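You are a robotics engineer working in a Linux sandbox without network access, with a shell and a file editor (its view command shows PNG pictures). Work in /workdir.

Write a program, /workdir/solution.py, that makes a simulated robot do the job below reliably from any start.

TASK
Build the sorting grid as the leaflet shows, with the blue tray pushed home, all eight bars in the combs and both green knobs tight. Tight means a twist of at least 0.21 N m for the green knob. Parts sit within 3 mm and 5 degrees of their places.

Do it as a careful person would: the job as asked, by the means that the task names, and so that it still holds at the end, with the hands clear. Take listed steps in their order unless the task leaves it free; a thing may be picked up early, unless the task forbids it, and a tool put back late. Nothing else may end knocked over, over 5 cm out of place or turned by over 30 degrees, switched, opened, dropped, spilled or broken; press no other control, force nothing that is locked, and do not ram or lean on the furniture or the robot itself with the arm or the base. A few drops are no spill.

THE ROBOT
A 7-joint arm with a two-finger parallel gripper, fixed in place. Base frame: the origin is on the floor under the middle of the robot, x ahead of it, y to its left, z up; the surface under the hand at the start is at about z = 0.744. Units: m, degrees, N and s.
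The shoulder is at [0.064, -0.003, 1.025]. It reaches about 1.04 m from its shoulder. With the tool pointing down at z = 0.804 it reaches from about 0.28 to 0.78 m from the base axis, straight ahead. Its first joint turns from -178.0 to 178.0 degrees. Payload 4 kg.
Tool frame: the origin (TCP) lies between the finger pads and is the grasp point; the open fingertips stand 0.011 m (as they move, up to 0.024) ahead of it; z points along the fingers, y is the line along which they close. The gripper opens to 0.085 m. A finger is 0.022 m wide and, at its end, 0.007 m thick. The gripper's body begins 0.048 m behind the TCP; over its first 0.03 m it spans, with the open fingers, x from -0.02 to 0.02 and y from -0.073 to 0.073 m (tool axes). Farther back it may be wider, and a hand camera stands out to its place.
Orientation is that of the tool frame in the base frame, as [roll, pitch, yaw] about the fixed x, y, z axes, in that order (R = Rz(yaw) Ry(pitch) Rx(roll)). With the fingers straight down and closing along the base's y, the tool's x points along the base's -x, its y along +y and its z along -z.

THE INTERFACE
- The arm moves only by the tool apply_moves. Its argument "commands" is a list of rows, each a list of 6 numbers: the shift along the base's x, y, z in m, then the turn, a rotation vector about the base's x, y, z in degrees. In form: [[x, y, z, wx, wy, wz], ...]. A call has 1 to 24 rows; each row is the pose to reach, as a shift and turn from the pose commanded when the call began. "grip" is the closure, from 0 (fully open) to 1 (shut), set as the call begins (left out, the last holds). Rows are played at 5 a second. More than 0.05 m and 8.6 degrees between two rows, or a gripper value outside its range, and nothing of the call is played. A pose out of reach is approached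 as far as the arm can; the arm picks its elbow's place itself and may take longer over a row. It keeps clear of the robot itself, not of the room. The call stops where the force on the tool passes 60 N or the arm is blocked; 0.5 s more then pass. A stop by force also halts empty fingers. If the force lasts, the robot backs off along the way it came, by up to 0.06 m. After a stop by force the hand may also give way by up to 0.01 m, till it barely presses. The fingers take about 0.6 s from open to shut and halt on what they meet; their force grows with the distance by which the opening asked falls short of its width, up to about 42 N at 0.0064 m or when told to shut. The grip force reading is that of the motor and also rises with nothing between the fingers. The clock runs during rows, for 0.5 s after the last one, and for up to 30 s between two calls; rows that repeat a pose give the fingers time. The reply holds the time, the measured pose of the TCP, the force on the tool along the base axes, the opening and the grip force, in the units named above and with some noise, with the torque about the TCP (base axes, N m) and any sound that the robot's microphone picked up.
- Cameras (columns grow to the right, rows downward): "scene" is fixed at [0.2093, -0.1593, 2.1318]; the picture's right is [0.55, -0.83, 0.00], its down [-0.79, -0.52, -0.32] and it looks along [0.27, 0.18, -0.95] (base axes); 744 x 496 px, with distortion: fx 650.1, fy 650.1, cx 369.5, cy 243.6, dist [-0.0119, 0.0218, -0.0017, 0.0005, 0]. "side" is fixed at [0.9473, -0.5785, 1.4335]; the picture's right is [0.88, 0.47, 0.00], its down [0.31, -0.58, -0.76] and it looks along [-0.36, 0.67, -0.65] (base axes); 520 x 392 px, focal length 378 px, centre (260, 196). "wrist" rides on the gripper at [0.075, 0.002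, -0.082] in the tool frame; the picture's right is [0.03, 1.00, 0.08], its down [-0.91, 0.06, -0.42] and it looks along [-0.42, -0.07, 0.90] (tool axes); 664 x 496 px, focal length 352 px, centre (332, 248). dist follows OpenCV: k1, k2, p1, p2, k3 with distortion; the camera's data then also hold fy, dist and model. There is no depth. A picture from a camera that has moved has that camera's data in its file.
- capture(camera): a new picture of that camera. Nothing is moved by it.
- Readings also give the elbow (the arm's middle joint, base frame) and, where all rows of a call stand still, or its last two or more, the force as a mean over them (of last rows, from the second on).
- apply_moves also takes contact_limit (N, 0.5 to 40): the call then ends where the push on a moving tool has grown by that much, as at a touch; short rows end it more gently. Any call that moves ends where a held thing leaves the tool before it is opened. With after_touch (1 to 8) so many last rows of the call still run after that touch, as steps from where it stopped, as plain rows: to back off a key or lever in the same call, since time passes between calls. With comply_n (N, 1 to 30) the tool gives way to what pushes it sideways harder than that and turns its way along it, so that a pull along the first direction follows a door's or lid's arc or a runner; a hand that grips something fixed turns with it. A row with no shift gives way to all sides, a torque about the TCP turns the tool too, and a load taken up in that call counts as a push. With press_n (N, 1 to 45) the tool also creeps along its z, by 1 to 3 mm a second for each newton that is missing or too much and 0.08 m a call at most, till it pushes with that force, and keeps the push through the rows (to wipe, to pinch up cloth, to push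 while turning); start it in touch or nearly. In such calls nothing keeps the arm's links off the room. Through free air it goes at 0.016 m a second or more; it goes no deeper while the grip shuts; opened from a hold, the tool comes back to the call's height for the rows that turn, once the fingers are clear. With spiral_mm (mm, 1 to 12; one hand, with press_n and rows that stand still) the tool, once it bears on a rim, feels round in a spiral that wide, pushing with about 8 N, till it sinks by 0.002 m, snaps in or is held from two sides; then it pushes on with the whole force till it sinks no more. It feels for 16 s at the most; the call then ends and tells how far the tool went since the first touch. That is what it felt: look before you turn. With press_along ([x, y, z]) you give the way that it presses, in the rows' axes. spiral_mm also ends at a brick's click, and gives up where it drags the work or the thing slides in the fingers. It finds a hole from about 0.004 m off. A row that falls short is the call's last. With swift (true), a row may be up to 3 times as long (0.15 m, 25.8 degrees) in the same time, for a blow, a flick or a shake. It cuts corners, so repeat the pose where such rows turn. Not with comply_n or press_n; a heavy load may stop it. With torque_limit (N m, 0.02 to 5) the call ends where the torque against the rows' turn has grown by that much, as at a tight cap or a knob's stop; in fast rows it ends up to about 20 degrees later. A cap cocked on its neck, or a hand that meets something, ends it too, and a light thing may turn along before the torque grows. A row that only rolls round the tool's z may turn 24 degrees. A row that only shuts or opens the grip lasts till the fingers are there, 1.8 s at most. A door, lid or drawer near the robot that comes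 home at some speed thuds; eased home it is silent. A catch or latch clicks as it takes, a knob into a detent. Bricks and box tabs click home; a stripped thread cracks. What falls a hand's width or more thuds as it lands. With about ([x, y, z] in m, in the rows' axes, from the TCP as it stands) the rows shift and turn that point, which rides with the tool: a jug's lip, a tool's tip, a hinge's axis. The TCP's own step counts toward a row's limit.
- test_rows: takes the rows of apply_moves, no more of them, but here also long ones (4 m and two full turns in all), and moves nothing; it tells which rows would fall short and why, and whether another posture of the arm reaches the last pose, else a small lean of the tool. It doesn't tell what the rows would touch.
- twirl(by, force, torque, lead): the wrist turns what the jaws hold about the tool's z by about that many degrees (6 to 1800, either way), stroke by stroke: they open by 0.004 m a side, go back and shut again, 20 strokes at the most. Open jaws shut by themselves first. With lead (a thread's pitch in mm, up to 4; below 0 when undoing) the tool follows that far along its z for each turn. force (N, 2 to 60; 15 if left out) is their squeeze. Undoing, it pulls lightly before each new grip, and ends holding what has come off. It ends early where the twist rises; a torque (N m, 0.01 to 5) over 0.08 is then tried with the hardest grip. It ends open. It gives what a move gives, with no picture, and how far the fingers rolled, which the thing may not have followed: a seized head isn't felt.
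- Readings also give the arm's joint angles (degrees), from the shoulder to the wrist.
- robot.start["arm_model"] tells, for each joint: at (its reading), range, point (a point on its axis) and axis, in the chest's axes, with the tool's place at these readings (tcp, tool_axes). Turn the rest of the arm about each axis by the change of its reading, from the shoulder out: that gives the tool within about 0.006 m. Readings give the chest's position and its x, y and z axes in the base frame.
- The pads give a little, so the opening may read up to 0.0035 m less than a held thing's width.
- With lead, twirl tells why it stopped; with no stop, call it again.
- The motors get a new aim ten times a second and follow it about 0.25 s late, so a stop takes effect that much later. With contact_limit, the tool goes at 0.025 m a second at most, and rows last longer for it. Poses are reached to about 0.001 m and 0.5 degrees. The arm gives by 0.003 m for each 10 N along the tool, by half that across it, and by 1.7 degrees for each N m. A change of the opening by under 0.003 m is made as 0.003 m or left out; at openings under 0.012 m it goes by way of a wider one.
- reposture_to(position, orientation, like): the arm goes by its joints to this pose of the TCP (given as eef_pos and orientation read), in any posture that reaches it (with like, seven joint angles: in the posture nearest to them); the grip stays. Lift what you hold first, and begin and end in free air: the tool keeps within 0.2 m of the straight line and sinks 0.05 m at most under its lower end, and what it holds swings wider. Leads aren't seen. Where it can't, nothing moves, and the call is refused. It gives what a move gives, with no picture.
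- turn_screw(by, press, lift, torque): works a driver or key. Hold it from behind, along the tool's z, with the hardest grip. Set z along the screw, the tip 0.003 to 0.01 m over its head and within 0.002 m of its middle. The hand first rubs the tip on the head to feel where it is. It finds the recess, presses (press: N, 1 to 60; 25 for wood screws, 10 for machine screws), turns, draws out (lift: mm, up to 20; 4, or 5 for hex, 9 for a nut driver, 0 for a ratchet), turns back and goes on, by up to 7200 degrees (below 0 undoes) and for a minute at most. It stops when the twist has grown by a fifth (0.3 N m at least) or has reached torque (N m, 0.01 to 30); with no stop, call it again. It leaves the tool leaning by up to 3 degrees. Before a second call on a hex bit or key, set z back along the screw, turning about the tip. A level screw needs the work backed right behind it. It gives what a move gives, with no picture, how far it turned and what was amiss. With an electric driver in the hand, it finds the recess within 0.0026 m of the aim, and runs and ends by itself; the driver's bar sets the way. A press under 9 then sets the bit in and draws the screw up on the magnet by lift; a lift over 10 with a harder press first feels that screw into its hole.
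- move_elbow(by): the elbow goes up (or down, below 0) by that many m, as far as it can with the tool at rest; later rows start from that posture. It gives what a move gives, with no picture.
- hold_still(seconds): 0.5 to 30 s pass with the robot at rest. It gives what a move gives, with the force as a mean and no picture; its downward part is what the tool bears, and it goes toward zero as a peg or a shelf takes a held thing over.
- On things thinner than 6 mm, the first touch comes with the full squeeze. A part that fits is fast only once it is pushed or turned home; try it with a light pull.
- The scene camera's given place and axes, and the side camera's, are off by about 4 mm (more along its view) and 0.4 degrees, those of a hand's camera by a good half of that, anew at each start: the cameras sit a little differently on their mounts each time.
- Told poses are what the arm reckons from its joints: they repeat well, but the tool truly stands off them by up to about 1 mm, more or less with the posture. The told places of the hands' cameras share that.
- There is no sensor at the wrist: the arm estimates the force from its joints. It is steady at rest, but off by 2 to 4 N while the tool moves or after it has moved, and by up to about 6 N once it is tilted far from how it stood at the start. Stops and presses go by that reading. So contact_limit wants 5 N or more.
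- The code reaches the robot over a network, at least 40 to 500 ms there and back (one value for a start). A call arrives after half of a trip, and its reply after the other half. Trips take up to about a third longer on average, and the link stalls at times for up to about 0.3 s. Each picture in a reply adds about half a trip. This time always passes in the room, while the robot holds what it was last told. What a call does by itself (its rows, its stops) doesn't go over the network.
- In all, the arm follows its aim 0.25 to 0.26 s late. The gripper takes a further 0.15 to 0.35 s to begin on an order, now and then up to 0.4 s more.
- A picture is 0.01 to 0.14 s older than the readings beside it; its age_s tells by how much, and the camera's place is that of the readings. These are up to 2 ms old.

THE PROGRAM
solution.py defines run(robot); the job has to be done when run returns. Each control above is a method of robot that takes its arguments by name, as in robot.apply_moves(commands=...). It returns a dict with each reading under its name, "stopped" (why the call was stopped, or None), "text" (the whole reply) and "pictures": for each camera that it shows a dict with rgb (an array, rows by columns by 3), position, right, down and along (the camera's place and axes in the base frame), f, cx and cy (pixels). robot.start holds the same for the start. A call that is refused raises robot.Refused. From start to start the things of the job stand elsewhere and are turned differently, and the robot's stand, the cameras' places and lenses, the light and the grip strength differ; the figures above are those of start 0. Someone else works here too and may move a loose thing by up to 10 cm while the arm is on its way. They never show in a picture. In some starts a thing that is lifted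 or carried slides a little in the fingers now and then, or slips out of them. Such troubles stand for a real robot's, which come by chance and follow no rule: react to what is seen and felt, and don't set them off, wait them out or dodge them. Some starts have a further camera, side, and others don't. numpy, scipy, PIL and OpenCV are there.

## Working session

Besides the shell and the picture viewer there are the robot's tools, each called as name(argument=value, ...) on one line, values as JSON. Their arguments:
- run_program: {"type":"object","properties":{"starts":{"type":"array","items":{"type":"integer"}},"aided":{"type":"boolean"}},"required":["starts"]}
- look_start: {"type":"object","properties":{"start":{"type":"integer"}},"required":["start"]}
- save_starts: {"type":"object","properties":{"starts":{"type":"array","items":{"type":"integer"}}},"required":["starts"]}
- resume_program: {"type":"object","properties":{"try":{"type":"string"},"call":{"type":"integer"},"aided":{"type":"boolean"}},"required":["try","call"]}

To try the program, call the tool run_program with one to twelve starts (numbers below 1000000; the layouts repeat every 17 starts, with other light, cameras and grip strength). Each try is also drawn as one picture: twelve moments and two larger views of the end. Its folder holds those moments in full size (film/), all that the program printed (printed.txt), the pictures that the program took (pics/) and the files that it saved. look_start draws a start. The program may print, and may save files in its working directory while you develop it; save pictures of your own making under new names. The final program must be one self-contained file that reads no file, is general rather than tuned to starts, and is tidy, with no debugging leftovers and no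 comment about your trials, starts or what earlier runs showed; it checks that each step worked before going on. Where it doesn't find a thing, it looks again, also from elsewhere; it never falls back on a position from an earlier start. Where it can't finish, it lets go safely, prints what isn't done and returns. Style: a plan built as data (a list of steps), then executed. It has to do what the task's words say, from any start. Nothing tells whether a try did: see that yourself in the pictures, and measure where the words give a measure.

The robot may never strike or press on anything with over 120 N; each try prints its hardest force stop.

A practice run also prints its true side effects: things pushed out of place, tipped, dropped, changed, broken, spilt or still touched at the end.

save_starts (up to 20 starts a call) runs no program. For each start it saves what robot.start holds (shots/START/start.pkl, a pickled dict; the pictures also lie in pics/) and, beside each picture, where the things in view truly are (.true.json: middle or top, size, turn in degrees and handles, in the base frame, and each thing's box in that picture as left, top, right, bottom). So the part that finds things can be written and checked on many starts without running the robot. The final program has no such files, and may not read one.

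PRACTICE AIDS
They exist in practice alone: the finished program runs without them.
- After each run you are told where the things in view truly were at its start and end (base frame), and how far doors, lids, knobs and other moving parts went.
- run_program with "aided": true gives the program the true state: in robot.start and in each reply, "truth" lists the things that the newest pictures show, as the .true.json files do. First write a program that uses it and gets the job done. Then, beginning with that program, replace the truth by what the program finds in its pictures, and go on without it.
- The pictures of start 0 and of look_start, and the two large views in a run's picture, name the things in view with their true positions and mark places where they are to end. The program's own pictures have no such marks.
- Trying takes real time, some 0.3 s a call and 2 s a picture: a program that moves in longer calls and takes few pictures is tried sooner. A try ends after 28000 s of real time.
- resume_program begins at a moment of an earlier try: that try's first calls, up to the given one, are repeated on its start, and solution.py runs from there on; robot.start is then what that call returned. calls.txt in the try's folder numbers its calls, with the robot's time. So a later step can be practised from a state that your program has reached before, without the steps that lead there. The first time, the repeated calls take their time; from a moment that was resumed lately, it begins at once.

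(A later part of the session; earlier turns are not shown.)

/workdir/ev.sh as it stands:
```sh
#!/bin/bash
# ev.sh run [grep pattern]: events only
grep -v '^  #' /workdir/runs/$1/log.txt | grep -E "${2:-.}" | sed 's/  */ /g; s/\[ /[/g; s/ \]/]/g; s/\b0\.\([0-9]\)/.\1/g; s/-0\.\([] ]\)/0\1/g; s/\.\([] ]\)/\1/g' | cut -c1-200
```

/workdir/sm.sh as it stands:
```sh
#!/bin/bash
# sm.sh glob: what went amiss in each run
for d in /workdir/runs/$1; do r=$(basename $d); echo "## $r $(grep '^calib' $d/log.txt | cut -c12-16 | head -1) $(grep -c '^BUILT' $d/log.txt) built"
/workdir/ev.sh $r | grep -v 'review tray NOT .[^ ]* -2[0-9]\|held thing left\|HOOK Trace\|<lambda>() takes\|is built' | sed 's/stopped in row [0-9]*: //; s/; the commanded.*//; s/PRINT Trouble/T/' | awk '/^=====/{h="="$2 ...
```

run_program(starts=[85,87,88,93,94,96,97,99,101], aided=true)

```text
start 85: the program ran to its end; ended at 1432 s after 596 calls; force stops 0; side effects: none; picture: runs/023_start85/film.png
truly, at the start (base frame, m): brown grid frame middle [0.624, 0.186, 0.783], turned -52.0 degrees; blue catch tray middle [0.507, 0.076, 0.761], turned 45.0 degrees; black comb middle [0.299, 0.202, 0.76], turned -147.0 degrees; yellow clamp strip middle [0.356, 0.243, 0.764], turned 11.0 degrees; grid bar middle [0.471, 0.294, 0.754], turned 102.0 degrees; grid bar middle [0.299, 0.397, 0.75], turned 26.0 degrees; grid bar middle [0.386, 0.385, 0.754], turned 40.0 degrees; grid bar middle [0.584, 0.501, 0.75], turned -104.0 degrees; black comb middle [0.643, -0.151, 0.76], turned 41.0 degrees; yellow clamp strip middle [0.672, -0.098, 0.764], turned 35.0 degrees; grid bar middle [0.752, 0.105, 0.75], turned 30.0 degrees; grid bar middle [0.774, -0.256, 0.75], turned -143.0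 degrees; grid bar middle [0.799, -0.134, 0.75], turned -55.0 degrees; grid bar middle [0.91, 0.041, 0.75], turned 121.0 degrees; green knob middle [0.38, 0.12, 0.754], turned -79.0 degrees; green knob middle [0.543, -0.064, 0.754], turned -128.0 degrees
truly, at the end (base frame, m): brown grid frame middle [0.623, 0.186, 0.783], turned -52.0 degrees; blue catch tray middle [0.611, 0.175, 0.769], turned -52.0 degrees; black comb middle [0.67, 0.128, 0.798], turned -52.0 degrees; yellow clamp strip middle [0.669, 0.128, 0.812], turned -52.0 degrees; grid bar middle [0.656, 0.211, 0.801], turned -52.0 degrees; grid bar middle [0.605, 0.172, 0.801], turned -52.0 degrees; grid bar middle [0.643, 0.201, 0.801], turned -52.0 degrees; grid bar middle [0.58, 0.151, 0.801], turned 128.0 degrees; black comb middle [0.578, 0.245, 0.798], turned 128.0 degrees; yellow clamp strip middle [0.578, 0.244, 0.812], turned 128.0 degrees; grid bar middle [0.668, 0.222, 0.801], turned -52.0 degrees; grid bar middle [0.593, 0.161, 0.801], turned 128.0 degrees; grid bar middle [0.618, 0.182, 0.801], turned -52.0 degrees; grid bar middle [0.63, 0.192, 0.801], turned -52.0 degrees; green knob middle [0.674, 0.122, 0.826], turned -159.0 degrees; green knob middle [0.573, 0.25, 0.826], turned -152.0 degrees

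start 87: the program ran to its end; ended at 1273 s after 525 calls; force stops 0; side effects: none; picture: runs/023_start87/film.png
truly, at the start (base frame, m): brown grid frame middle [0.49, -0.116, 0.776], turned -86.0 degrees; blue catch tray middle [0.305, -0.13, 0.753], turned -2.0 degrees; black comb middle [0.293, 0.072, 0.752], turned 179.0 degrees; yellow clamp strip middle [0.374, 0.072, 0.755], turned -16.0 degrees; grid bar middle [0.252, 0.148, 0.741], turned 89.0 degrees; grid bar middle [0.464, -0.418, 0.757], turned 104.0 degrees; grid bar middle [0.505, -0.408, 0.757], turned 104.0 degrees; grid bar middle [0.546, -0.398, 0.757], turned 104.0 degrees; black comb middle [0.233, -0.399, 0.752], turned 9.0 degrees; yellow clamp strip middle [0.341, -0.381, 0.755], turned -150.0 degrees; grid bar middle [0.458, 0.144, 0.757], turned 69.0 degrees; grid bar middle [0.498, 0.129, 0.757], turned 69.0 degrees; grid bar middle [0.525, -0.297, 0.741], turned 1.0 degrees; grid bar middle [0.526, -0.255, 0.741], turned -9.0 degrees; green knob middle [0.437, 0.228, 0.745], turned -65.0 degrees; green knob middle [0.211, -0.564, 0.745], turned 86.0 degrees
truly, at the end (base frame, m): brown grid frame middle [0.49, -0.116, 0.776], turned -86.0 degrees; blue catch tray middle [0.473, -0.117, 0.761], turned -86.0 degrees; black comb middle [0.496, -0.194, 0.792], turned -86.0 degrees; yellow clamp strip middle [0.495, -0.194, 0.806], turned -86.0 degrees; grid bar middle [0.43, -0.12, 0.795], turned -86.0 degrees; grid bar middle [0.448, -0.119, 0.795], turned 94.0 degrees; grid bar middle [0.465, -0.117, 0.795], turned 94.0 degrees; grid bar middle [0.482, -0.116, 0.795], turned 94.0 degrees; black comb middle [0.485, -0.037, 0.792], turned 95.0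 degrees; yellow clamp strip middle [0.484, -0.037, 0.806], turned 94.0 degrees; grid bar middle [0.499, -0.114, 0.795], turned -86.0 degrees; grid bar middle [0.516, -0.113, 0.795], turned -86.0 degrees; grid bar middle [0.533, -0.111, 0.795], turned -86.0 degrees; grid bar middle [0.55, -0.113, 0.795], turned -86.0 degrees; green knob middle [0.496, -0.202, 0.822], turned -100.0 degrees; green knob middle [0.483, -0.03, 0.822], turned 164.0 degrees

start 88: the program ran to its end; ended at 1371 s after 715 calls; force stops 0; side effects: none; picture: runs/023_start88/film.png
truly, at the start (base frame, m): brown grid frame middle [0.568, 0.313, 0.787], turned -44.0 degrees; blue catch tray middle [0.425, 0.153, 0.765], turned -123.0 degrees; black comb middle [0.195, 0.298, 0.756], turned -140.0 degrees; yellow clamp strip middle [0.287, 0.371, 0.768], turned 61.0 degrees; grid bar middle [0.689, 0.117, 0.769], turned 139.0 degrees; grid bar middle [0.716, 0.148, 0.769], turned 139.0 degrees; grid bar middle [0.743, 0.179, 0.769], turned 139.0 degrees; grid bar middle [0.367, 0.43, 0.753], turned 132.0 degrees; black comb middle [0.631, -0.126, 0.762], turned 4.0 degrees; yellow clamp strip middle [0.619, 0.069, 0.768], turned 32.0 degrees; grid bar middle [0.386, 0.515, 0.769], turned 127.0 degrees; grid bar middle [0.419, 0.539, 0.769], turned 127.0 degrees; grid bar middle [0.552, -0.003, 0.761], turned 154.0 degrees; grid bar middle [0.688, 0.06, 0.753], turned 138.0 degrees; green knob middle [0.226, 0.459, 0.765], turned -118.0 degrees; green knob middle [0.531, -0.07, 0.757], turned -47.0 degrees
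truly, at the end (base frame, m): brown grid frame middle [0.568, 0.313, 0.787], turned -44.0 degrees; blue catch tray middle [0.558, 0.3, 0.772], turned -44.0 degrees; black comb middle [0.624, 0.261, 0.803], turned -44.0 degrees; yellow clamp strip middle [0.623, 0.261, 0.816], turned -44.0 degrees; grid bar middle [0.586, 0.331, 0.805], turned 136.0 degrees; grid bar middle [0.598, 0.343, 0.805], turned 136.0 degrees; grid bar middle [0.609, 0.355, 0.805], turned 136.0 degrees; grid bar middle [0.575, 0.319, 0.805], turned -44.0 degrees; black comb middle [0.514, 0.366, 0.803], turned 136.0 degrees; yellow clamp strip middle [0.597, 0.195, 0.765], turned 32.0 degrees; grid bar middle [0.552, 0.295, 0.805], turned -44.0 degrees; grid bar middle [0.563, 0.308, 0.805], turned -44.0 degrees; grid bar middle [0.529, 0.271, 0.805], turned 136.0 degrees; grid bar middle [0.541, 0.284, 0.805], turned 136.0 degrees; green knob middle [0.226, 0.459, 0.765], turned -118.0 degrees; green knob middle [0.531, -0.07, 0.757], turned -47.0 degrees

start 93: the program ran to its end; ended at 1663 s after 608 calls; force stops 0; side effects: none; picture: runs/023_start93/film.png
truly, at the start (base frame, m): brown grid frame middle [0.261, 0.506, 0.772], turned 165.0 degrees; blue catch tray middle [0.265, 0.318, 0.75], turned 77.0 degrees; black comb middle [0.085, 0.274, 0.749], turned -69.0 degrees; yellow clamp strip middle [0.056, 0.371, 0.754], turned 133.0 degrees; grid bar middle [0.049, 0.453, 0.753], turned -9.0 degrees; grid bar middle [0.03, 0.495, 0.753], turned 171.0 degrees; grid bar middle [0.068, 0.547, 0.753], turned -11.0 degrees; grid bar middle [-0.035, 0.613, 0.738], turned -175.0 degrees; black comb middle [0.564, 0.246, 0.749], turned -85.0 degrees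; yellow clamp strip middle [0.503, 0.337, 0.754], turned -76.0 degrees; grid bar middle [0.406, 0.496, 0.738], turned -95.0 degrees; grid bar middle [0.686, 0.263, 0.738], turned -108.0 degrees; grid bar middle [0.625, 0.537, 0.738], turned -111.0 degrees; grid bar middle [0.655, 0.375, 0.738], turned 179.0 degrees; green knob middle [-0.068, 0.334, 0.751], turned -103.0 degrees; green knob middle [0.476, 0.269, 0.751], turned 98.0 degrees
truly, at the end (base frame, m): brown grid frame middle [0.261, 0.507, 0.772], turned 165.0 degrees; blue catch tray middle [0.265, 0.522, 0.757], turned 165.0 degrees; black comb middle [0.189, 0.526, 0.787], turned 165.0 degrees; yellow clamp strip middle [0.189, 0.526, 0.8], turned 166.0 degrees; grid bar middle [0.267, 0.53, 0.789], turned 165.0 degrees; grid bar middle [0.263, 0.515, 0.789], turned -15.0 degrees; grid bar middle [0.271, 0.546, 0.789], turned 165.0 degrees; grid bar middle [0.246, 0.453, 0.789], turned -15.0 degrees; black comb middle [0.333, 0.488, 0.787], turned -15.0 degrees; yellow clamp strip middle [0.333, 0.488, 0.8], turned -15.0 degrees; grid bar middle [0.276, 0.562, 0.789], turned 165.0 degrees; grid bar middle [0.249, 0.468, 0.789], turned 165.0 degrees; grid bar middle [0.259, 0.499, 0.789], turned 165.0 degrees; grid bar middle [0.255, 0.483, 0.789], turned 165.0 degrees; green knob middle [0.339, 0.486, 0.815], turned -35.0 degrees; green knob middle [0.182, 0.527, 0.815], turned -60.0 degrees

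start 94: the program ran to its end; ended at 1316 s after 580 calls; force stops 0; side effects: none; picture: runs/023_start94/film.png
truly, at the start (base frame, m): brown grid frame middle [0.596, 0.319, 0.772], turned -29.0 degrees; blue catch tray middle [0.486, 0.176, 0.749], turned -138.0 degrees; black comb middle [0.633, -0.017, 0.746], turned 67.0 degrees; yellow clamp strip middle [0.7, 0.056, 0.751], turned 41.0 degrees; grid bar middle [0.394, 0.384, 0.737], turned -40.0 degrees; grid bar middle [0.41, 0.473, 0.753], turned -38.0 degrees; grid bar middle [0.562, 0.508, 0.737], turned -36.0 degrees; grid bar middle [0.445, 0.611, 0.737], turned -155.0 degrees; black comb middle [0.227, 0.33, 0.747], turned 54.0 degrees; yellow clamp strip middle [0.279, 0.369, 0.751], turned -133.0 degrees; grid bar middle [0.755, 0.154, 0.753], turned 136.0 degrees; grid bar middle [0.934, 0.265, 0.737], turned -90.0 degrees; grid bar middle [0.881, 0.135, 0.737], turned 22.0 degrees; grid bar middle [0.788, 0.343, 0.737], turned -41.0 degrees; green knob middle [0.287, 0.514, 0.741], turned -78.0 degrees; green knob middle [0.315, 0.26, 0.749], turned 92.0 degrees
truly, at the end (base frame, m): brown grid frame middle [0.596, 0.319, 0.772], turned -29.0 degrees; blue catch tray middle [0.587, 0.304, 0.757], turned -29.0 degrees; black comb middle [0.665, 0.281, 0.788], turned -29.0 degrees; yellow clamp strip middle [0.664, 0.282, 0.802], turned -29.0 degrees; grid bar middle [0.608, 0.341, 0.791], turned -29.0 degrees; grid bar middle [0.591, 0.312, 0.79], turned -29.0 degrees; grid bar middle [0.624, 0.372, 0.79], turned -29.0 degrees; grid bar middle [0.583, 0.297, 0.79], turned -29.0 degrees; black comb middle [0.527, 0.357, 0.788], turned 152.0 degrees; yellow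 clamp strip middle [0.527, 0.356, 0.802], turned 151.0 degrees; grid bar middle [0.6, 0.327, 0.79], turned 151.0 degrees; grid bar middle [0.567, 0.267, 0.79], turned 151.0 degrees; grid bar middle [0.575, 0.283, 0.79], turned -29.0 degrees; grid bar middle [0.616, 0.357, 0.79], turned -29.0 degrees; green knob middle [0.52, 0.36, 0.817], turned 156.0 degrees; green knob middle [0.671, 0.277, 0.817], turned -29.0 degrees

start 96: the program ran to its end; ended at 1164 s after 532 calls; force stops 0; side effects: none; picture: runs/023_start96/film.png
truly, at the start (base frame, m): brown grid frame middle [0.232, 0.577, 0.774], turned 0.0 degrees; blue catch tray middle [0.211, 0.369, 0.751], turned 88.0 degrees; black comb middle [-0.047, 0.317, 0.75], turned -85.0 degrees; yellow clamp strip middle [0.012, 0.418, 0.754], turned 92.0 degrees; grid bar middle [-0.01, 0.495, 0.755], turned -169.0 degrees; grid bar middle [-0.018, 0.535, 0.755], turned -169.0 degrees; grid bar middle [0.096, 0.556, 0.74], turned -89.0 degrees; grid bar middle [-0.121, 0.665, 0.74], turned 46.0 degrees; black comb middle [0.415, 0.337, 0.75], turned -74.0 degrees; yellow clamp strip middle [0.414, 0.396, 0.754], turned 97.0 degrees; grid bar middle [0.472, 0.672, 0.744], turned -115.0 degrees; grid bar middle [0.604, 0.366, 0.74], turned -108.0 degrees; grid bar middle [0.426, 0.463, 0.74], turned -9.0 degrees; grid bar middle [0.576, 0.551, 0.74], turned 87.0 degrees; green knob middle [-0.147, 0.349, 0.744], turned 168.0 degrees; green knob middle [0.278, 0.465, 0.744], turned 176.0 degrees
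truly, at the end (base frame, m): brown grid frame middle [0.232, 0.577, 0.774], turned 0.0 degrees; blue catch tray middle [0.232, 0.561, 0.759], turned 0.0 degrees; black comb middle [0.156, 0.577, 0.79], turned -180.0 degrees; yellow clamp strip middle [0.155, 0.577, 0.803], turned -180.0 degrees; grid bar middle [0.233, 0.586, 0.792], turned 1.0 degrees; grid bar middle [0.233, 0.603, 0.792], turned 0.0 degrees; grid bar middle [0.232, 0.636, 0.792], turned -180.0 degrees; grid bar middle [0.233, 0.537, 0.792], turned 0.0 degrees; black comb middle [0.309, 0.579, 0.79], turned 0.0 degrees; yellow clamp strip middle [0.309, 0.579, 0.803], turned 0.0 degrees; grid bar middle [0.233, 0.57, 0.792], turned -180.0 degrees; grid bar middle [0.233, 0.52, 0.792], turned -179.0 degrees; grid bar middle [0.233, 0.62, 0.792], turned 0.0 degrees; grid bar middle [0.233, 0.553, 0.792], turned 0.0 degrees; green knob middle [0.148, 0.577, 0.818], turned -29.0 degrees; green knob middle [0.316, 0.578, 0.818], turned 17.0 degrees

start 97: the program ran to its end; ended at 1438 s after 535 calls; force stops 0; side effects: none; picture: runs/023_start97/film.png
truly, at the start (base frame, m): brown grid frame middle [0.64, 0.255, 0.779], turned 44.0 degrees; blue catch tray middle [0.48, 0.145, 0.756], turned 45.0 degrees; black comb middle [0.282, 0.3, 0.755], turned 31.0 degrees; yellow clamp strip middle [0.359, 0.327, 0.758], turned 48.0 degrees; grid bar middle [0.515, 0.381, 0.754], turned -36.0 degrees; grid bar middle [0.324, 0.504, 0.744], turned 105.0 degrees; grid bar middle [0.477, 0.472, 0.76], turned 132.0 degrees; grid bar middle [0.508, 0.5, 0.76], turned 131.0 degrees; black comb middle [0.553, -0.03, 0.755], turned 36.0 degrees; yellow clamp strip middle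 [0.649, 0.003, 0.758], turned 46.0 degrees; grid bar middle [0.828, 0.013, 0.747], turned 149.0 degrees; grid bar middle [0.726, -0.062, 0.751], turned -120.0 degrees; grid bar middle [0.704, 0.072, 0.744], turned -47.0 degrees; grid bar middle [0.911, 0.163, 0.744], turned -127.0 degrees; green knob middle [0.363, 0.211, 0.748], turned 60.0 degrees; green knob middle [0.714, -0.166, 0.748], turned -50.0 degrees
truly, at the end (base frame, m): brown grid frame middle [0.607, 0.223, 0.779], turned 44.0 degrees; blue catch tray middle [0.618, 0.21, 0.764], turned 44.0 degrees; black comb middle [0.551, 0.168, 0.795], turned -136.0 degrees; yellow clamp strip middle [0.55, 0.169, 0.809], turned -136.0 degrees; grid bar middle [0.638, 0.193, 0.798], turned 44.0 degrees; grid bar middle [0.567, 0.266, 0.798], turned 44.0 degrees; grid bar middle [0.626, 0.204, 0.798], turned 44.0 degrees; grid bar middle [0.614, 0.217, 0.798], turned 44.0 degrees; black comb middle [0.665, 0.278, 0.795], turned 44.0 degrees; yellow clamp strip middle [0.664, 0.278, 0.809], turned 44.0 degrees; grid bar middle [0.579, 0.254, 0.798], turned -136.0 degrees; grid bar middle [0.602, 0.229, 0.798], turned -136.0 degrees; grid bar middle [0.65, 0.18, 0.798], turned 44.0 degrees; grid bar middle [0.59, 0.242, 0.798], turned -136.0 degrees; green knob middle [0.67, 0.283, 0.825], turned 169.0 degrees; green knob middle [0.545, 0.163, 0.825], turned 61.0 degrees

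start 99: the program ran to its end; ended at 1348 s after 596 calls; force stops 0; side effects: none; picture: runs/023_start99/film.png
truly, at the start (base frame, m): brown grid frame middle [0.517, -0.081, 0.785], turned -85.0 degrees; blue catch tray middle [0.343, -0.108, 0.76], turned -1.0 degrees; black comb middle [0.321, 0.157, 0.759], turned -179.0 degrees; yellow clamp strip middle [0.415, 0.11, 0.763], turned 1.0 degrees; grid bar middle [0.317, 0.285, 0.748], turned -7.0 degrees; grid bar middle [0.546, 0.157, 0.764], turned 97.0 degrees; grid bar middle [0.588, 0.162, 0.764], turned 97.0 degrees; grid bar middle [0.689, 0.177, 0.752], turned 175.0 degrees; black comb middle [0.302, -0.426, 0.759], turned -2.0 degrees; yellow clamp strip middle [0.41, -0.298, 0.763], turned -175.0 degrees; grid bar middle [0.648, -0.197, 0.748], turned -85.0 degrees; grid bar middle [0.532, -0.31, 0.764], turned -89.0 degrees; grid bar middle [0.495, -0.422, 0.757], turned 78.0 degrees; grid bar middle [0.681, -0.369, 0.748], turned 56.0 degrees; green knob middle [0.436, 0.264, 0.752], turned 87.0 degrees; green knob middle [0.55, -0.423, 0.752], turned -154.0 degrees
truly, at the end (base frame, m): brown grid frame middle [0.517, -0.082, 0.785], turned -85.0 degrees; blue catch tray middle [0.499, -0.085, 0.769], turned -85.0 degrees; black comb middle [0.525, -0.164, 0.801], turned -85.0 degrees; yellow clamp strip middle [0.523, -0.164, 0.816], turned -85.0 degrees; grid bar middle [0.455, -0.087, 0.804], turned -85.0 degrees; grid bar middle [0.579, -0.077, 0.805], turned -85.0 degrees; grid bar middle [0.562, -0.078, 0.804], turned -85.0 degrees; grid bar middle [0.544, -0.08, 0.804], turned 95.0 degrees; black comb middle [0.51, 0.001, 0.801], turned 95.0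 degrees; yellow clamp strip middle [0.509, 0.001, 0.816], turned 95.0 degrees; grid bar middle [0.526, -0.081, 0.805], turned -85.0 degrees; grid bar middle [0.509, -0.082, 0.804], turned -85.0 degrees; grid bar middle [0.49, -0.084, 0.805], turned 95.0 degrees; grid bar middle [0.473, -0.086, 0.804], turned 95.0 degrees; green knob middle [0.509, 0.009, 0.833], turned 22.0 degrees; green knob middle [0.525, -0.172, 0.833], turned -138.0 degrees

start 101: the program ran to its end; ended at 1272 s after 527 calls; force stops 0; side effects: none; picture: runs/023_start101/film.png
truly, at the start (base frame, m): brown grid frame middle [0.514, -0.2, 0.775], turned 84.0 degrees; blue catch tray middle [0.335, -0.199, 0.752], turned -3.0 degrees; black comb middle [0.304, 0.049, 0.752], turned 168.0 degrees; yellow clamp strip middle [0.375, -0.002, 0.756], turned 10.0 degrees; grid bar middle [0.446, 0.058, 0.741], turned -109.0 degrees; grid bar middle [0.575, 0.121, 0.741], turned -7.0 degrees; grid bar middle [0.557, 0.024, 0.756], turned 71.0 degrees; grid bar middle [0.596, 0.011, 0.756], turned 71.0 degrees; black comb middle [0.268, -0.386, 0.752], turned -16.0 degrees; yellow clamp strip middle [0.358, -0.377, 0.756], turned 145.0 degrees; grid bar middle [0.405, -0.587, 0.741], turned -25.0 degrees; grid bar middle [0.501, -0.392, 0.755], turned 102.0 degrees; grid bar middle [0.469, -0.53, 0.741], turned 170.0 degrees; grid bar middle [0.553, -0.434, 0.756], turned 81.0 degrees; green knob middle [0.372, 0.159, 0.745], turned -144.0 degrees; green knob middle [0.328, -0.475, 0.753], turned -65.0 degrees
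truly, at the end (base frame, m): brown grid frame middle [0.513, -0.2, 0.775], turned 84.0 degrees; blue catch tray middle [0.53, -0.2, 0.76], turned 84.0 degrees; black comb middle [0.505, -0.275, 0.79], turned -96.0 degrees; yellow clamp strip middle [0.505, -0.275, 0.804], turned -96.0 degrees; grid bar middle [0.504, -0.2, 0.793], turned 84.0 degrees; grid bar middle [0.472, -0.196, 0.793], turned -96.0 degrees; grid bar middle [0.537, -0.203, 0.793], turned -96.0 degrees; grid bar middle [0.554, -0.204, 0.793], turned -96.0 degrees; black comb middle [0.52, -0.124, 0.79], turned 84.0 degrees; yellow clamp strip middle [0.52, -0.125, 0.804], turned 84.0 degrees; grid bar middle [0.456, -0.194, 0.793], turned -96.0 degrees; grid bar middle [0.57, -0.206, 0.793], turned 84.0 degrees; grid bar middle [0.488, -0.197, 0.793], turned 84.0 degrees; grid bar middle [0.521, -0.2, 0.793], turned 84.0 degrees; green knob middle [0.505, -0.282, 0.818], turned 44.0 degrees; green knob middle [0.521, -0.117, 0.818], turned -136.0 degrees
```

```bash
cd /workdir && ls runs | tail -12 && ./sm.sh '023_*' 110 14
```

```text
021_start82
021_start83
022_start73
023_start101
023_start85
023_start87
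023_start88
023_start93
023_start94
023_start96
023_start97
023_start99
## 023_start101 0.963 15 built
=lay in bar 6 #309
pick FAILED
measure bar(572,121,6.1|173)t-8.1 GONE [2.6 1.3 .1 0 -.1 1.1] err[67.9 -20.5 .7] tilt100
+found bar(506,152,6.2|171)t1.1 err[-1.2 2.7 0] tilt100
## 023_start85 0.946 15 built
=lay in bar 4 #244
SOUND 260 [('heard', 'thud')]
T: the bar slipped out of the fingers
grasp bar cost 21.7 open 27 tips [35 0 2] pitch 35 roll 0 SWIVEL -20 r .85 cpu0.8
pick FAILED
=lay in bar 7 #364
T: the bar slipped out of the fingers
+found bar(771,-253,5.2|37)t6.0 err[.5 -1.4 1.6] tilt14
=lay in bar 8 #413
+found bar(634,252,67.6|160)t3.3 err[-1.7 .1 2.2] tilt45
=put on the left clamp
T: the strip slipped out of the fingers
+found strip(677,-93,16.2|125)t5.0 err[-.5 0 .3]
## 023_start87 1.003 15 built
=find the parts #1 t0/1
survey t5.6 s5.7 s5.5 c5.0 c3.8 k6.1 k6.0 b7.5 b7.2 b7.1 b6.5 b6.2 b6.1 b4.5 r2.3 r2.1 MISSING
=put the tray into the
MOUTH True [-.7 0 0]
=put on the right comb
+found bar(251,148,5.8|88)t3.3 err[-.3 -.5 .3]
## 023_start88 0.972 12 built
=put on the right clamp
T: the strip slipped out of the fingers
=put on the left clamp
T: no loose strip is to be seen
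T: no loose strip is to be seen
T: no loose strip is to be seen
T: no loose strip is to be seen
T: no loose strip is to be seen
T: no loose strip is to be seen
PRINT Not done: put on the left clamp strip; tighten the right knob; tighten the left knob; take the hand away
## 023_start93 0.943 15 built
=find the parts #1 t0/1
STOPPED 9 the arm was blocked (arm near the robot's body)
=put the tray into the
review tray NOT [.6 -3.7 0 0 0 .4]
=lay in bar 8 #358
measure bar(-143,447,11.8|85)t-3.2 GONE [1.2 -.2 -.2 0 .8 .1] err[174.2 -94 -6.1]
+found bar(-143,441,13.6|83)t1.2 
measure bar(-143,443,11.8|85)t-3.4 GONE [2.4 1 -1.9 .1 4.2 2.5] err[178.2 -93.9 -6.1]
PRINT Skipping a picture: reposture_to was refused: it found no way there; nothing moved
PRINT Skipping a picture: reposture_to was refused: it found no way there; nothing moved
STOPPED 428 the arm was blocked (arm near the robot's body)
STOPPED 429 the arm was blocked (arm near the robot's body)
+found bar(-35,614,5.2|5)t3.9 
=tighten the right knob #534
## 023_start94 0.998 15 built
=lay in bar 8 #361
grasp bar cost 23.3 open 56 tips [-24 0 3] pitch 42 roll 0 SWIVEL -48 r .91 cpu0.5
pick FAILED
pick FAILED
grasp bar cost 18.6 open 44 tips [8 0 3] pitch 42 roll -0 SWIVEL -35 r .93 cpu0.4
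pick FAILED
pick FAILED
=tighten the right knob #500
pick FAILED
measure knob(310,259,17.7|34)t-8.9 GONE [-5 .4 10.4 0 0 14] err[-15.8 67.5 -9.5]
+found knob(259,306,6.8|17)t6.2 err[.5 .2 1.5]
## 023_start96 0.975 15 built
=find the parts #1 t0/1
STOPPED 6 the arm was blocked (arm near the robot's body)
=put the tray into the
SET ASIDE
measure tray(210,360,-14.1|91)t-1.5 GONE [-9.7 -13 -14 -6.2 -6.3 2.1] err[-9.6 -10.1 12.5]
+found tray(217,347,.2|88)t5.2 err[.5 .5 -.6]
## 023_start97 1.004 15 built
=lay in bar 5 #287
pick FAILED
measure bar(826,13,13.5|151)t-8.9 GONE [2.3 -1.7 4.8 0 1.3 .4] err[-61.9 36.5 -5.3] tilt75
+found bar(862,-50,5.5|144)t3.9 err[.5 -1.5 1.5] tilt75
## 023_start99 1.050 15 built
=lay in bar 1 #166
SOUND 182 [('heard', 'thud')]
T: the bar slipped out of the fingers
T: the bar slipped out of the fingers
=lay in bar 3 #263
pick FAILED
pick FAILED
=lay in bar 4 #314
+found bar(533,-337,25.1|91)t1.3 err[29.5 .9 -1.4] tilt34
pick FAILED
measure bar(531,-333,23.0|91)t-.8 GONE [3.3 1.4 -2.1 0 -.4 -.6] err[26.2 -.2 .5] tilt34
+found bar(531,-306,23.0|91)t3.0 err[-1.4 -.2 .6] tilt34
+found bar(646,-197,6.0|94)t2.2 err[-1.2 -.5 .6] tilt23
=lay in bar 6 #381
```

```bash
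cd /workdir && wc -l src/*.py && cat sm.sh ev.sh lg.sh mk.sh
```

```text
   127 src/10_base.py
    63 src/20_shapes.py
   124 src/22_models.py
   292 src/30_view.py
   336 src/34_find.py
   137 src/40_arm.py
   104 src/50_bench.py
   223 src/55_scout.py
   148 src/60_grasp.py
   184 src/70_hands.py
   411 src/80_job.py
  2149 total
#!/bin/bash
# sm.sh glob: what went amiss in each run
for d in /workdir/runs/$1; do r=$(basename $d); echo "## $r $(grep '^calib' $d/log.txt | cut -c12-16 | head -1) $(grep -c '^BUILT' $d/log.txt) built"
/workdir/ev.sh $r | grep -v 'review tray NOT .[^ ]* -2[0-9]\|held thing left\|HOOK Trace\|<lambda>() takes\|is built' | sed 's/stopped in row [0-9]*: //; s/; the commanded.*//; s/PRINT Trouble/T/' | awk '/^=====/{h="="$2" "$3" "$4" "$5" "$6; next} /PRINT|^T:|NONE|NOT|FAIL|SET|GONE|\+found|MISSING|CRASH|Error|HOOK|SWIVEL|SHOVE|INDIRECT|^frame \[-?[0-9][0-9]|^frame \[[^ ]* -?[0-9][0-9]|SOUND|MOUTH|STOPPED/{if(h)print h; h=""; print}' | cut -c1-${2:-100} | head -${3:-25}; done
#!/bin/bash
# ev.sh run [grep pattern]: events only
grep -v '^  #' /workdir/runs/$1/log.txt | grep -E "${2:-.}" | sed 's/  */ /g; s/\[ /[/g; s/ \]/]/g; s/\b0\.\([0-9]\)/.\1/g; s/-0\.\([] ]\)/0\1/g; s/\.\([] ]\)/\1/g' | cut -c1-200
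#!/bin/bash
# lg.sh run : compact log
grep -v capture /workdir/runs/$1/log.txt | sed 's/apply //; s/, /,/g; s/stopped in row/STOP/; s/: the force on the tool changed.*/ contact/; s/0\.0,/0,/g; s/  */ /g'| cut -c1-${2:-200}
#!/bin/bash
# mk.sh extra...: development build
cd /workdir; cat src/*.py "$@" > solution.py; python -m py_compile solution.py
```

```bash
cd /workdir && ./ev.sh 023_start88 | awk '/put on the right clamp/{f=1} f' | cut -c1-170 | head -50; ls runs/023_start88 runs/023_start88/film | head -40
```

```text
===== put on the right clamp strip #384 t735/736
measure strip(625,73,16.0|122)t6.2 ok [-.1 .2 1 .4 0 0] err[-.1 .4 -.2]
grasp strip cost .7 open 50 tips [0 7 2] pitch 0 roll -0 r .57 cpu0.0
gauge strip [-.4 0 -.3 -.2 .2 -.2] m0.76 err[1 .2 .3]
STOPPED 401 stopped in row 14: the held thing left the tool; the commanded pose is now the measured on
PRINT Trouble: the strip slipped out of the fingers
frame [.5 0 0 0] m0.72 err[-.5 -.9 -2]
measure strip(290,378,15.8|151)t5.6 ok [.7 .2 -.1 0 0 0] err[-.7 .4 0]
grasp strip cost .6 open 50 tips [0 7 2] pitch 0 roll -0 r .44 cpu0.0
gauge strip [-.4 -.1 -.1 -.4 .2 -.1] m0.73 err[.2 .7 .4]
gauge strip [0 0 -3.7 -.1 0 .1] m0.76 err[.1 -.2 -.9]
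sight frame [-.5 -.6 0 .2] m0.67 err[0 -.3 -2]
gauge strip [.1 0 .1 -.1 0 0] m0.79 err[.2 .4 -.8]
sight frame [-.3 .1 0 .1] m0.62 err[.3 -.3 -2]
let go strip [86.7 .1 66.4]
frame [.7 .3 -.1 -.2] m0.72 err[-.4 -.6 -1.9]
gauge_in True 4.9 err[-.1 .6 -.8]
review strip ok [0 .4 .4 0 0 .2]
BUILT strip 1
===== put on the left clamp strip #435 t841/838
frame [.2 .2 .2 0] m0.75 err[-.6 -.8 -2.1]
PRINT Trouble: no loose strip is to be seen
frame [-.2 -.1 .1 0] m0.74 err[-.4 -.7 -2.2]
frame [0 0 -.1 0] m0.74 err[-.4 -.7 -2]
PRINT Trouble: no loose strip is to be seen
frame [-.1 -.1 0 0] m0.75 err[-.3 -.6 -2]
frame [.1 -.1 .1 0] m0.74 err[-.4 -.5 -2.1]
PRINT Trouble: no loose strip is to be seen
frame [-.2 .1 .1 0] m0.73 err[-.2 -.6 -2.2]
frame [.1 0 -.2 0] m0.74 err[-.4 -.6 -2]
PRINT Trouble: no loose strip is to be seen
frame [0 .2 .2 0] m0.74 err[-.4 -.8 -2.2]
frame [0 -.1 -.3 0] m0.73 err[-.3 -.6 -2]
PRINT Trouble: no loose strip is to be seen
frame [.1 .1 0 0] m0.74 err[-.4 -.7 -2]
frame [-.1 0 .1 0] m0.74 err[-.3 -.7 -2.1]
PRINT Trouble: no loose strip is to be seen
frame [0 0 .1 0] m0.73 err[-.3 -.7 -2.2]
PRINT Not done: put on the left clamp strip; tighten the right knob; tighten the left knob; take the hand away
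runs/023_start88:
calls.txt
film
film.png
log.txt
pics
printed.txt
shots.pk
solution.py
states.pk

runs/023_start88/film:
00_0s.png
01_34s.png
02_89s.png
03_157s.png
04_225s.png
05_310s.png
06_478s.png
07_659s.png
08_813s.png
09_952s.png
10_1176s.png
11_1371s.png
```

```bash
cd /workdir && cat src/50_bench.py src/55_scout.py
```

```text
# ---------------------------------------------------------------------------- what is known of the bench

COUNTS = {"frame": 1, "tray": 1, "strip": 2, "comb": 2, "knob": 2, "bar": 8, "rack": 2}
PARTS = ("tray", "strip", "comb", "knob", "bar")
BOARD_TOP = 7.8 * MM


def whole_hand(tool, opening):
    return Thing("hand", tool, shape=hand_shape(round(min(opening, FULL_OPENING), 3), True))


class Bench:
    """The things found so far. Fixtures and wood (points on boards and cardboard) are only kept clear of."""

    def __init__(self):
        self.table, self.size, self.white = TABLE_ABOUT, 1.0, None
        self.things, self.fixtures, self.wood = [], [Thing("stand", Pose())], np.zeros((0, 3))
        self.frame = self.outline = None
        self.gone = []

    def of_kind(self, kind):
        return [thing for thing in self.things if thing.kind == kind]

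    def loose(self, *kinds):
        return [thing for thing in self.things if thing.kind in kinds and thing not in self.frame.riders]

    def forget(self, thing):
        self.things.remove(thing)
        self.gone.append(thing)

    def doubts(self, thing):
        """How often such a thing was not borne out at this place."""
        return sum(other.kind == thing.kind and same_place(thing, other) for other in self.gone)

    def search(self, views, centre, half, kinds=COUNTS, least=0.0, height=0.0):
        """Looks in these pictures for the things that are missing, at this height over the table."""
        area, floor = TopView(centre, half), self.table + height
        for kind in kinds:
            known, found = self.of_kind(kind), []
            if len(known) >= COUNTS[kind]:
                continue
            count = COUNTS[kind] if kind == "rack" else 2 * COUNTS[kind] + 2
            for rough in sightings(kind, views, area, floor, self.size, self.white, count, self.things):
                shown = best_views(rough, views, 5)
                if shown and not any(same_place(thing, rough) for thing in known):
                    thing = best_fit(rough, ways_to_lie(rough, shown, floor), shown, self.things, self.table)
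                    thing.trust = trust(thing, shown, self.things, self.white) - 0.5 * self.doubts(thing)
                    found.append(thing)
            found = sorted((thing for thing in found if thing.trust > least), key=lambda thing: -thing.trust)
            self.things += [thing for thing in distinct(known + found) if thing not in known][:COUNTS[kind] - len(known)]

    def measure(self, thing, views, least=0.0, freedom=None):
        """Fits a loose thing anew, or forgets it if it is not there."""
        lifts, yaws = (0, 7, -7) if thing.kind in ("bar", "knob") else (0,), (0, 12, 24) if thing.kind == "knob" else (0,)
        poses = [thing.pose @ upright(0 * Z, yaw) + lift * MM * Z for lift in lifts for yaw in yaws]
        thing.pose = best_fit(thing, poses, views, self.things, self.table, freedom).pose
        thing.trust = trust(thing, views, self.things, self.white)
        if thing.trust < least:
            self.forget(thing)
        return thing.trust >= least

    def map_wood(self, views, centre, half):
        area, top = TopView(centre, half), self.table + BOARD_TOP
        wooden = likeness("wood", area.colours(views, top, self.white, [self.frame]), self.white) > 0.6
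        cells = np.argwhere(ndimage.binary_opening(wooden, iterations=2))[:, ::-1]
        elsewhere = np.abs(self.wood - centre)[:, :2].max(1) > half - 0.01
        self.wood = np.vstack([self.wood[elsewhere], area.place(cells[(cells % 2 == 0).all(1)]) + top * Z])

    def calibrate(self, views):
        """Finds how the camera truly sits, the size of the parts and the height of the table."""
        steady = copy.copy(views[-1])
        steady.rgb, steady.sway = sum(view.rgb for view in views) / len(views), np.zeros(6)
        pads = Thing("pads", steady.tool, shape=pads_shape(steady.opening))
        fit(self.things, views, self.things, blurs=(8, 5, 3, 2, 1.5, 1, 1), resize=True, calibrate=True, fixed=[(pads, steady)])
        self.frame.pose = upright(self.frame.pose.p, bearing(self.frame.pose.x))
        fit([self.frame], best_views(self.frame, views, 6), self.things, STANDING)
        self.table, self.size = self.frame.pose.p[2], self.frame.size

    def map_leaflets(self, views):
        points = landmarks(views)
        away = norm(level(points - self.frame.pose.p))
        self.fixtures += leaning_sheets(points[(np.abs(points[:, 2] - self.table - 0.17) < 0.135) & (away > 0.12) & (away < 0.45)], self.table)

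    def map_table(self, views):
        self.map_wood(views, self.frame.pose.p, 0.6)
        standing = self.obstacles(self.frame.pose.p, 0.25, self.fixtures[:1], wood=False)
        points = np.vstack([standing[standing[:, 2] < self.table + 0.01], *(thing.corners() for thing in self.things)])
        self.outline = cv2.convexHull(points[:, :2].astype(np.float32))

    def on_table(self, thing):
        return all(cv2.pointPolygonTest(self.outline, (x, y), True) > 0.005 for x, y, _ in thing.corners().tolist())

    def obstacles(self, centre, reach, but=(), wood=True):
        """Points on all that stands near the centre."""
        points = [thing.skin() for thing in self.things + self.fixtures if thing not in but]
        points = np.vstack(points + [self.wood] * wood)
        return points[norm(level(points - centre)) < reach]

    def lying_on(self, thing):
        """The loose parts that would be lifted with this one."""
        lifted = [thing.at(thing.pose + lift * MM * Z) for lift in (6, 14, 24)]
        return [other for other in self.loose(*PARTS) if other is not thing and min(up.gap(other.skin()) for up in lifted) < -1.5 * MM]


# ---------------------------------------------------------------------------- moving about and looking

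CLEAR_HEIGHT = 0.115        # over the table: above the finished grid
# The survey's pictures: distance from the shoulder, the tool's lean, and bearings from that of the frame.
SURVEY = ((0.70, 30, (0, 18, 36, 54)), (0.52, 20, (45, 15)), (0.33, 10, (60, 30, 0, -30, -60)),
          (0.52, 20, (-15, -45)), (0.70, 30, (-54, -36, -18)))


class Scout:
    """Takes the hand through free air and keeps the bench up to date with the hand camera."""

    def __init__(self, robot):
        self.robot, self.arm, self.bench = robot, Arm(robot), Bench()
        self.mount = Mount(2.5 * MM, 0.25)
        self.eye = self.arm.pose.inverse() @ View(self.capture("wrist"), self.mount).told      # a mean over all pictures
        self.pictures_taken = 0
        self.held = self.hold = None        # the thing in the hand, and its pose in the tool's frame
        self.held_width = 0.0
        self.frame_views = None

    def capture(self, camera):
        return self.robot.capture(camera=camera)["pictures"][camera]

    def picture(self):
        picture = self.capture("wrist")
        told = View(picture, self.mount).told
        self.pictures_taken += 1
        self.eye = self.eye.nudged(self.eye.twist_to(self.arm.pose.inverse() @ told) / self.pictures_taken)
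        view = View(picture, self.mount, told @ self.eye.inverse(), self.arm.opening)
        if self.held:
            self.held.move(view.tool @ self.hold)
        return view

    def outwards(self, point):
        return unit(level(point - self.arm.shoulder))

    def load(self, tool):
        """The hand at this pose, with what it holds."""
        return [whole_hand(tool, self.arm.opening)] + ([self.held.at(tool @ self.hold)] if self.held else [])

    def lowest(self, tool):
        return min(thing.corners()[:, 2].min() for thing in self.load(tool))

    def raised(self, tool, height):
        """The pose, lifted till all of the load is this high over the table, and kept in reach."""
        tool += max(0, self.bench.table + height - self.lowest(tool)) * Z
        shifted = (tool + shift * self.outwards(tool.p) for shift in (0, -0.015, 0.015, -0.03, 0.03, -0.06, 0.06))
        return next((pose for pose in shifted if self.arm.posture(pose) is not None), tool)

    def route(self, goal, height):
        """Up, across as the joints would go, and down."""
        arm, floor = self.arm, self.bench.table + height
        start, end = self.raised(arm.aim, height), self.raised(goal, height)
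        first, last = arm.posture(start), arm.posture(end)
        if last is None:
            raise Trouble("a pose is out of reach")
        first = arm.joints if first is None else first
        across = [arm.pose_of(joints) for joints in np.linspace(first, last, int(np.abs(last - first).max() / 21) + 2)[1:-1]]
        stops = [arm.aim, start, *(pose + max(0, floor - self.lowest(pose)) * Z for pose in across), end, goal]
        return [pose for a, b in zip(stops, stops[1:]) for pose in between(a, b) + [b] * (b in (start, end, goal))]

    def travel(self, goal):
        """Goes to a pose by a way that leads over everything."""
        arm = self.arm
        tall = np.vstack([thing.skin()[::3] for thing in self.bench.fixtures])
        for height in CLEAR_HEIGHT + np.array([0, 0.05, 0.1, 0.17]):
            route = self.route(goal, height)
            aloft = [pose for pose in route if self.lowest(pose) > self.bench.table + height - MM]
            if all(thing.gap(tall, 0.02) > 0.015 for pose in aloft for thing in self.load(pose)):
                break
        end = self.raised(goal, height)
        split = max(i for i, pose in enumerate(route) if norm(pose.p - end.p) < 1e-6) + 1
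        arrived = arm.follow(route[:split])
        self.check_hold()
        if not arrived and norm(arm.force) > 30:
            raise Trouble("the hand met something on its way")
        if not arrived or np.abs(arm.posture(end) - arm.joints)[[0, 2, 6]].max() > 25:
            self.regain_posture(end, needed=not arrived)
        if norm(goal.p - end.p) > MM and not arm.follow(between(arm.aim, goal, 0.03) + [goal]):
            self.check_hold()
            raise Trouble("the hand did not get to its place")
        self.check_hold()

    def regain_posture(self, pose, needed):
        try:
            self.arm.swing(pose)
        except Trouble:
            if needed:
                raise

    def check_hold(self):
        if self.held and self.arm.opening < min(5 * MM, 0.4 * self.held_width):
            thing, self.held = self.held, None
            thing.move(self.arm.pose @ self.hold)
            if thing is not self.bench.frame:
                self.bench.forget(thing)
            raise Dropped(f"the {thing.kind} slipped out of the fingers")

    def pictures_from(self, poses):
        views = []
        for pose in filter(None, poses):
            try:
                self.travel(pose)
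                views.append(self.picture())
            except Dropped:
                raise
            except Trouble as trouble:
                print(f"Skipping a picture: {trouble}")
        if not views:
            raise Trouble("there is no place to look from")
        return views

    def viewpoint(self, target, aside, distance, yaw):
        """A pose from which the camera sees the target, slanting from this side as far as the arm allows."""
        out = self.outwards(target)
        points = self.bench.obstacles(target, 0.45, [self.held], wood=False)
        for pull, facing, more in itertools.product((0, 0.3, -0.3, 0.6, -0.6, 1.0), (yaw, bearing(out), yaw + 180), (0, 0.07)):
            way = unit(Z + aside + 0.2 * heading(facing) - pull * out)
            tool = axes(heading(facing), -way) @ turn(Y, 15)
            pose = Pose(target + way * (distance + more) - tool @ self.eye.p, tool)
            if self.arm.posture(pose) is not None and all(thing.gap(points, 0.03) > 0.02 for thing in self.load(pose)):
                return pose
        return None

    def look_at(self, target, across, distance, yaw=None):
        """Two pictures of the target, one from each side."""
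        yaw = bearing(self.arm.pose.x) if yaw is None else yaw
        poses = filter(None, (self.viewpoint(target, side * unit(level(across)), distance, yaw) for side in (-0.42, 0.42)))
        return self.pictures_from(sorted(poses, key=lambda pose: norm(pose.p - self.arm.pose.p)))

    def sweep(self, towards):
        """Pictures of the whole bench."""
        poses = []
        for distance, lean, bearings in SURVEY:
            for out in (heading(bearing(self.outwards(towards)) + angle) for angle in bearings):
                tool = axes(out, np.tan(np.radians(lean)) * out - Z)
                poses.append(Pose(level(self.arm.shoulder) + distance * out + (self.bench.table + 0.46) * Z - tool @ self.eye.p, tool))
        return self.pictures_from(pose for pose in poses if self.arm.posture(pose) is not None)

    def survey(self):
        """Finds the frame, calibrates the camera on the large parts, and then finds the rest."""
        bench = self.bench = Bench()
        scene = View(self.capture("scene"), Mount(4 * MM, 0.4))
        centre = scene.pose.p + scene.pose.z * (bench.table - scene.pose.p[2]) / scene.pose.z[2]
        for rough in sightings("frame", [scene], TopView(centre, 0.36), bench.table, 1.0, table_white([scene]), 1):
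            centre = rough.pose.p
        self.arm.straight(self.raised(self.arm.aim, 0.34), grip=0.0)
        views = self.sweep(centre)
        bench.white = table_white(views)
        bench.frame = find_frame(views, TopView(centre, 0.5), bench.white)
        bench.things, bench.table, bench.size = [bench.frame], bench.frame.pose.p[2], bench.frame.size
        centre, ahead = bench.frame.point(0, 0, 40), bearing(self.outwards(centre))
        close = self.pictures_from(self.viewpoint(centre, 0 * Z, 0.28, ahead + yaw) for yaw in (-135, -45, 45, 135))
        if walled(bench.frame, -1, views + close, bench.white) > walled(bench.frame, 1, views + close, bench.white):
            bench.frame.pose @= upright(0 * Z, 180)
        fit([bench.frame], close, (), STANDING)
        bench.search(views, centre, 0.6, ("tray", "strip", "comb"), least=-1.5)
        bench.calibrate(views + close)
        for thing in bench.loose(*PARTS):
            bench.measure(thing, best_views(thing, views, 5))
        bench.search(views, centre, 0.64)
        out = self.outwards(centre)
        behind = (self.viewpoint(centre + 0.2 * out + 0.06 * Z, side * np.cross(Z, out) - 0.9 * out, 0.48, ahead) for side in (0.4, 0, -0.4))
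        bench.map_leaflets(self.pictures_from(behind))
        bench.map_table(views)
        self.frame_views = bench.frame.pose, close
        return bench.frame.match > 0.55

    def find(self, kind):
        """The loose things of a kind. If none is known: a look where one was last, on the frame, then everywhere."""
        bench = self.bench
        for last in [thing for thing in bench.gone if thing.kind == kind][:-3:-1]:
            if not bench.loose(kind):
                spot = level(last.pose.p) + bench.table * Z
                bench.search(self.look_at(spot, np.cross(Z, self.outwards(spot)), 0.4), spot, 0.3)
        if not bench.loose(kind):
            self.search_frame(kind, self.look_at_frame())
        if not bench.loose(kind):
            views = self.sweep(bench.frame.pose.p)
            bench.search(views, bench.frame.pose.p, 0.64)
            if not bench.loose(kind):
                bench.search(views, bench.frame.pose.p, 0.64, [kind], least=-3)
        if not bench.loose(kind):
            raise Trouble(f"no loose {kind} is to be seen")
        return bench.loose(kind)

    def search_frame(self, kind, views):
        for height in (10, 40, 58):
            self.bench.search(views, self.bench.frame.pose.p, 0.18, [kind], height=height * MM)

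    def inspect(self, thing):
        """Measures a loose thing and its neighbours from close by. Tells whether it is there."""
        bench, centre = self.bench, thing.middle()
        along = self.outwards(centre) if thing.kind == "knob" else thing.pose.y if thing.kind == "tray" else thing.pose.x
        yaw = bearing(along if along @ self.outwards(centre) > 0 or thing.kind == "tray" else -along)
        views = self.look_at(centre, np.cross(Z, along), 0.26, yaw)
        least = -2 if thing.trust > 2 and bench.doubts(thing) else 0.5      # it showed clearly from elsewhere once more
        for other in [thing] + [other for other in bench.loose(*PARTS, "rack") if other is not thing]:
            if other is thing or all(view.sees(other.corners()).all() for view in views) and norm(other.middle() - centre) < 0.13:
                bench.measure(other, views, least if other is thing else -1)
        bench.search(views, centre, 0.24, least=1)
        bench.map_wood(views, centre, 0.09)
        return thing in bench.things

    def look_at_frame(self, side=0):
        """Measures the frame anew, wherever it has got to, and returns the pictures. They may favour one side."""
        bench, frame = self.bench, self.bench.frame
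        for distance in (0.25, 0.42, 0.25):
            views = self.look_at(frame.point(60 * side, 0, 55 + 20 * abs(side)), frame.pose.y, distance)
            frame.move(upright(level(frame.pose.p) + bench.table * Z, bearing(frame.pose.x)))
            guess = frame.pose
            fit([frame], views, bench.things, SLIDING, (6, 3, 1.5, 1))
            if frame.match < 0.5:
                frame.move(recognise(*self.frame_views, views, guess.p, bench.white))
                fit([frame], views, bench.things, SLIDING, (8, 5, 3, 1.5, 1))
            if frame.match < 0.5:
                frame.move(guess)
            elif distance < 0.3 and norm(frame.pose.p - guess.p) < 0.04:
                self.frame_views = frame.pose, views
                return views
        raise Trouble("the frame is not to be seen")
```

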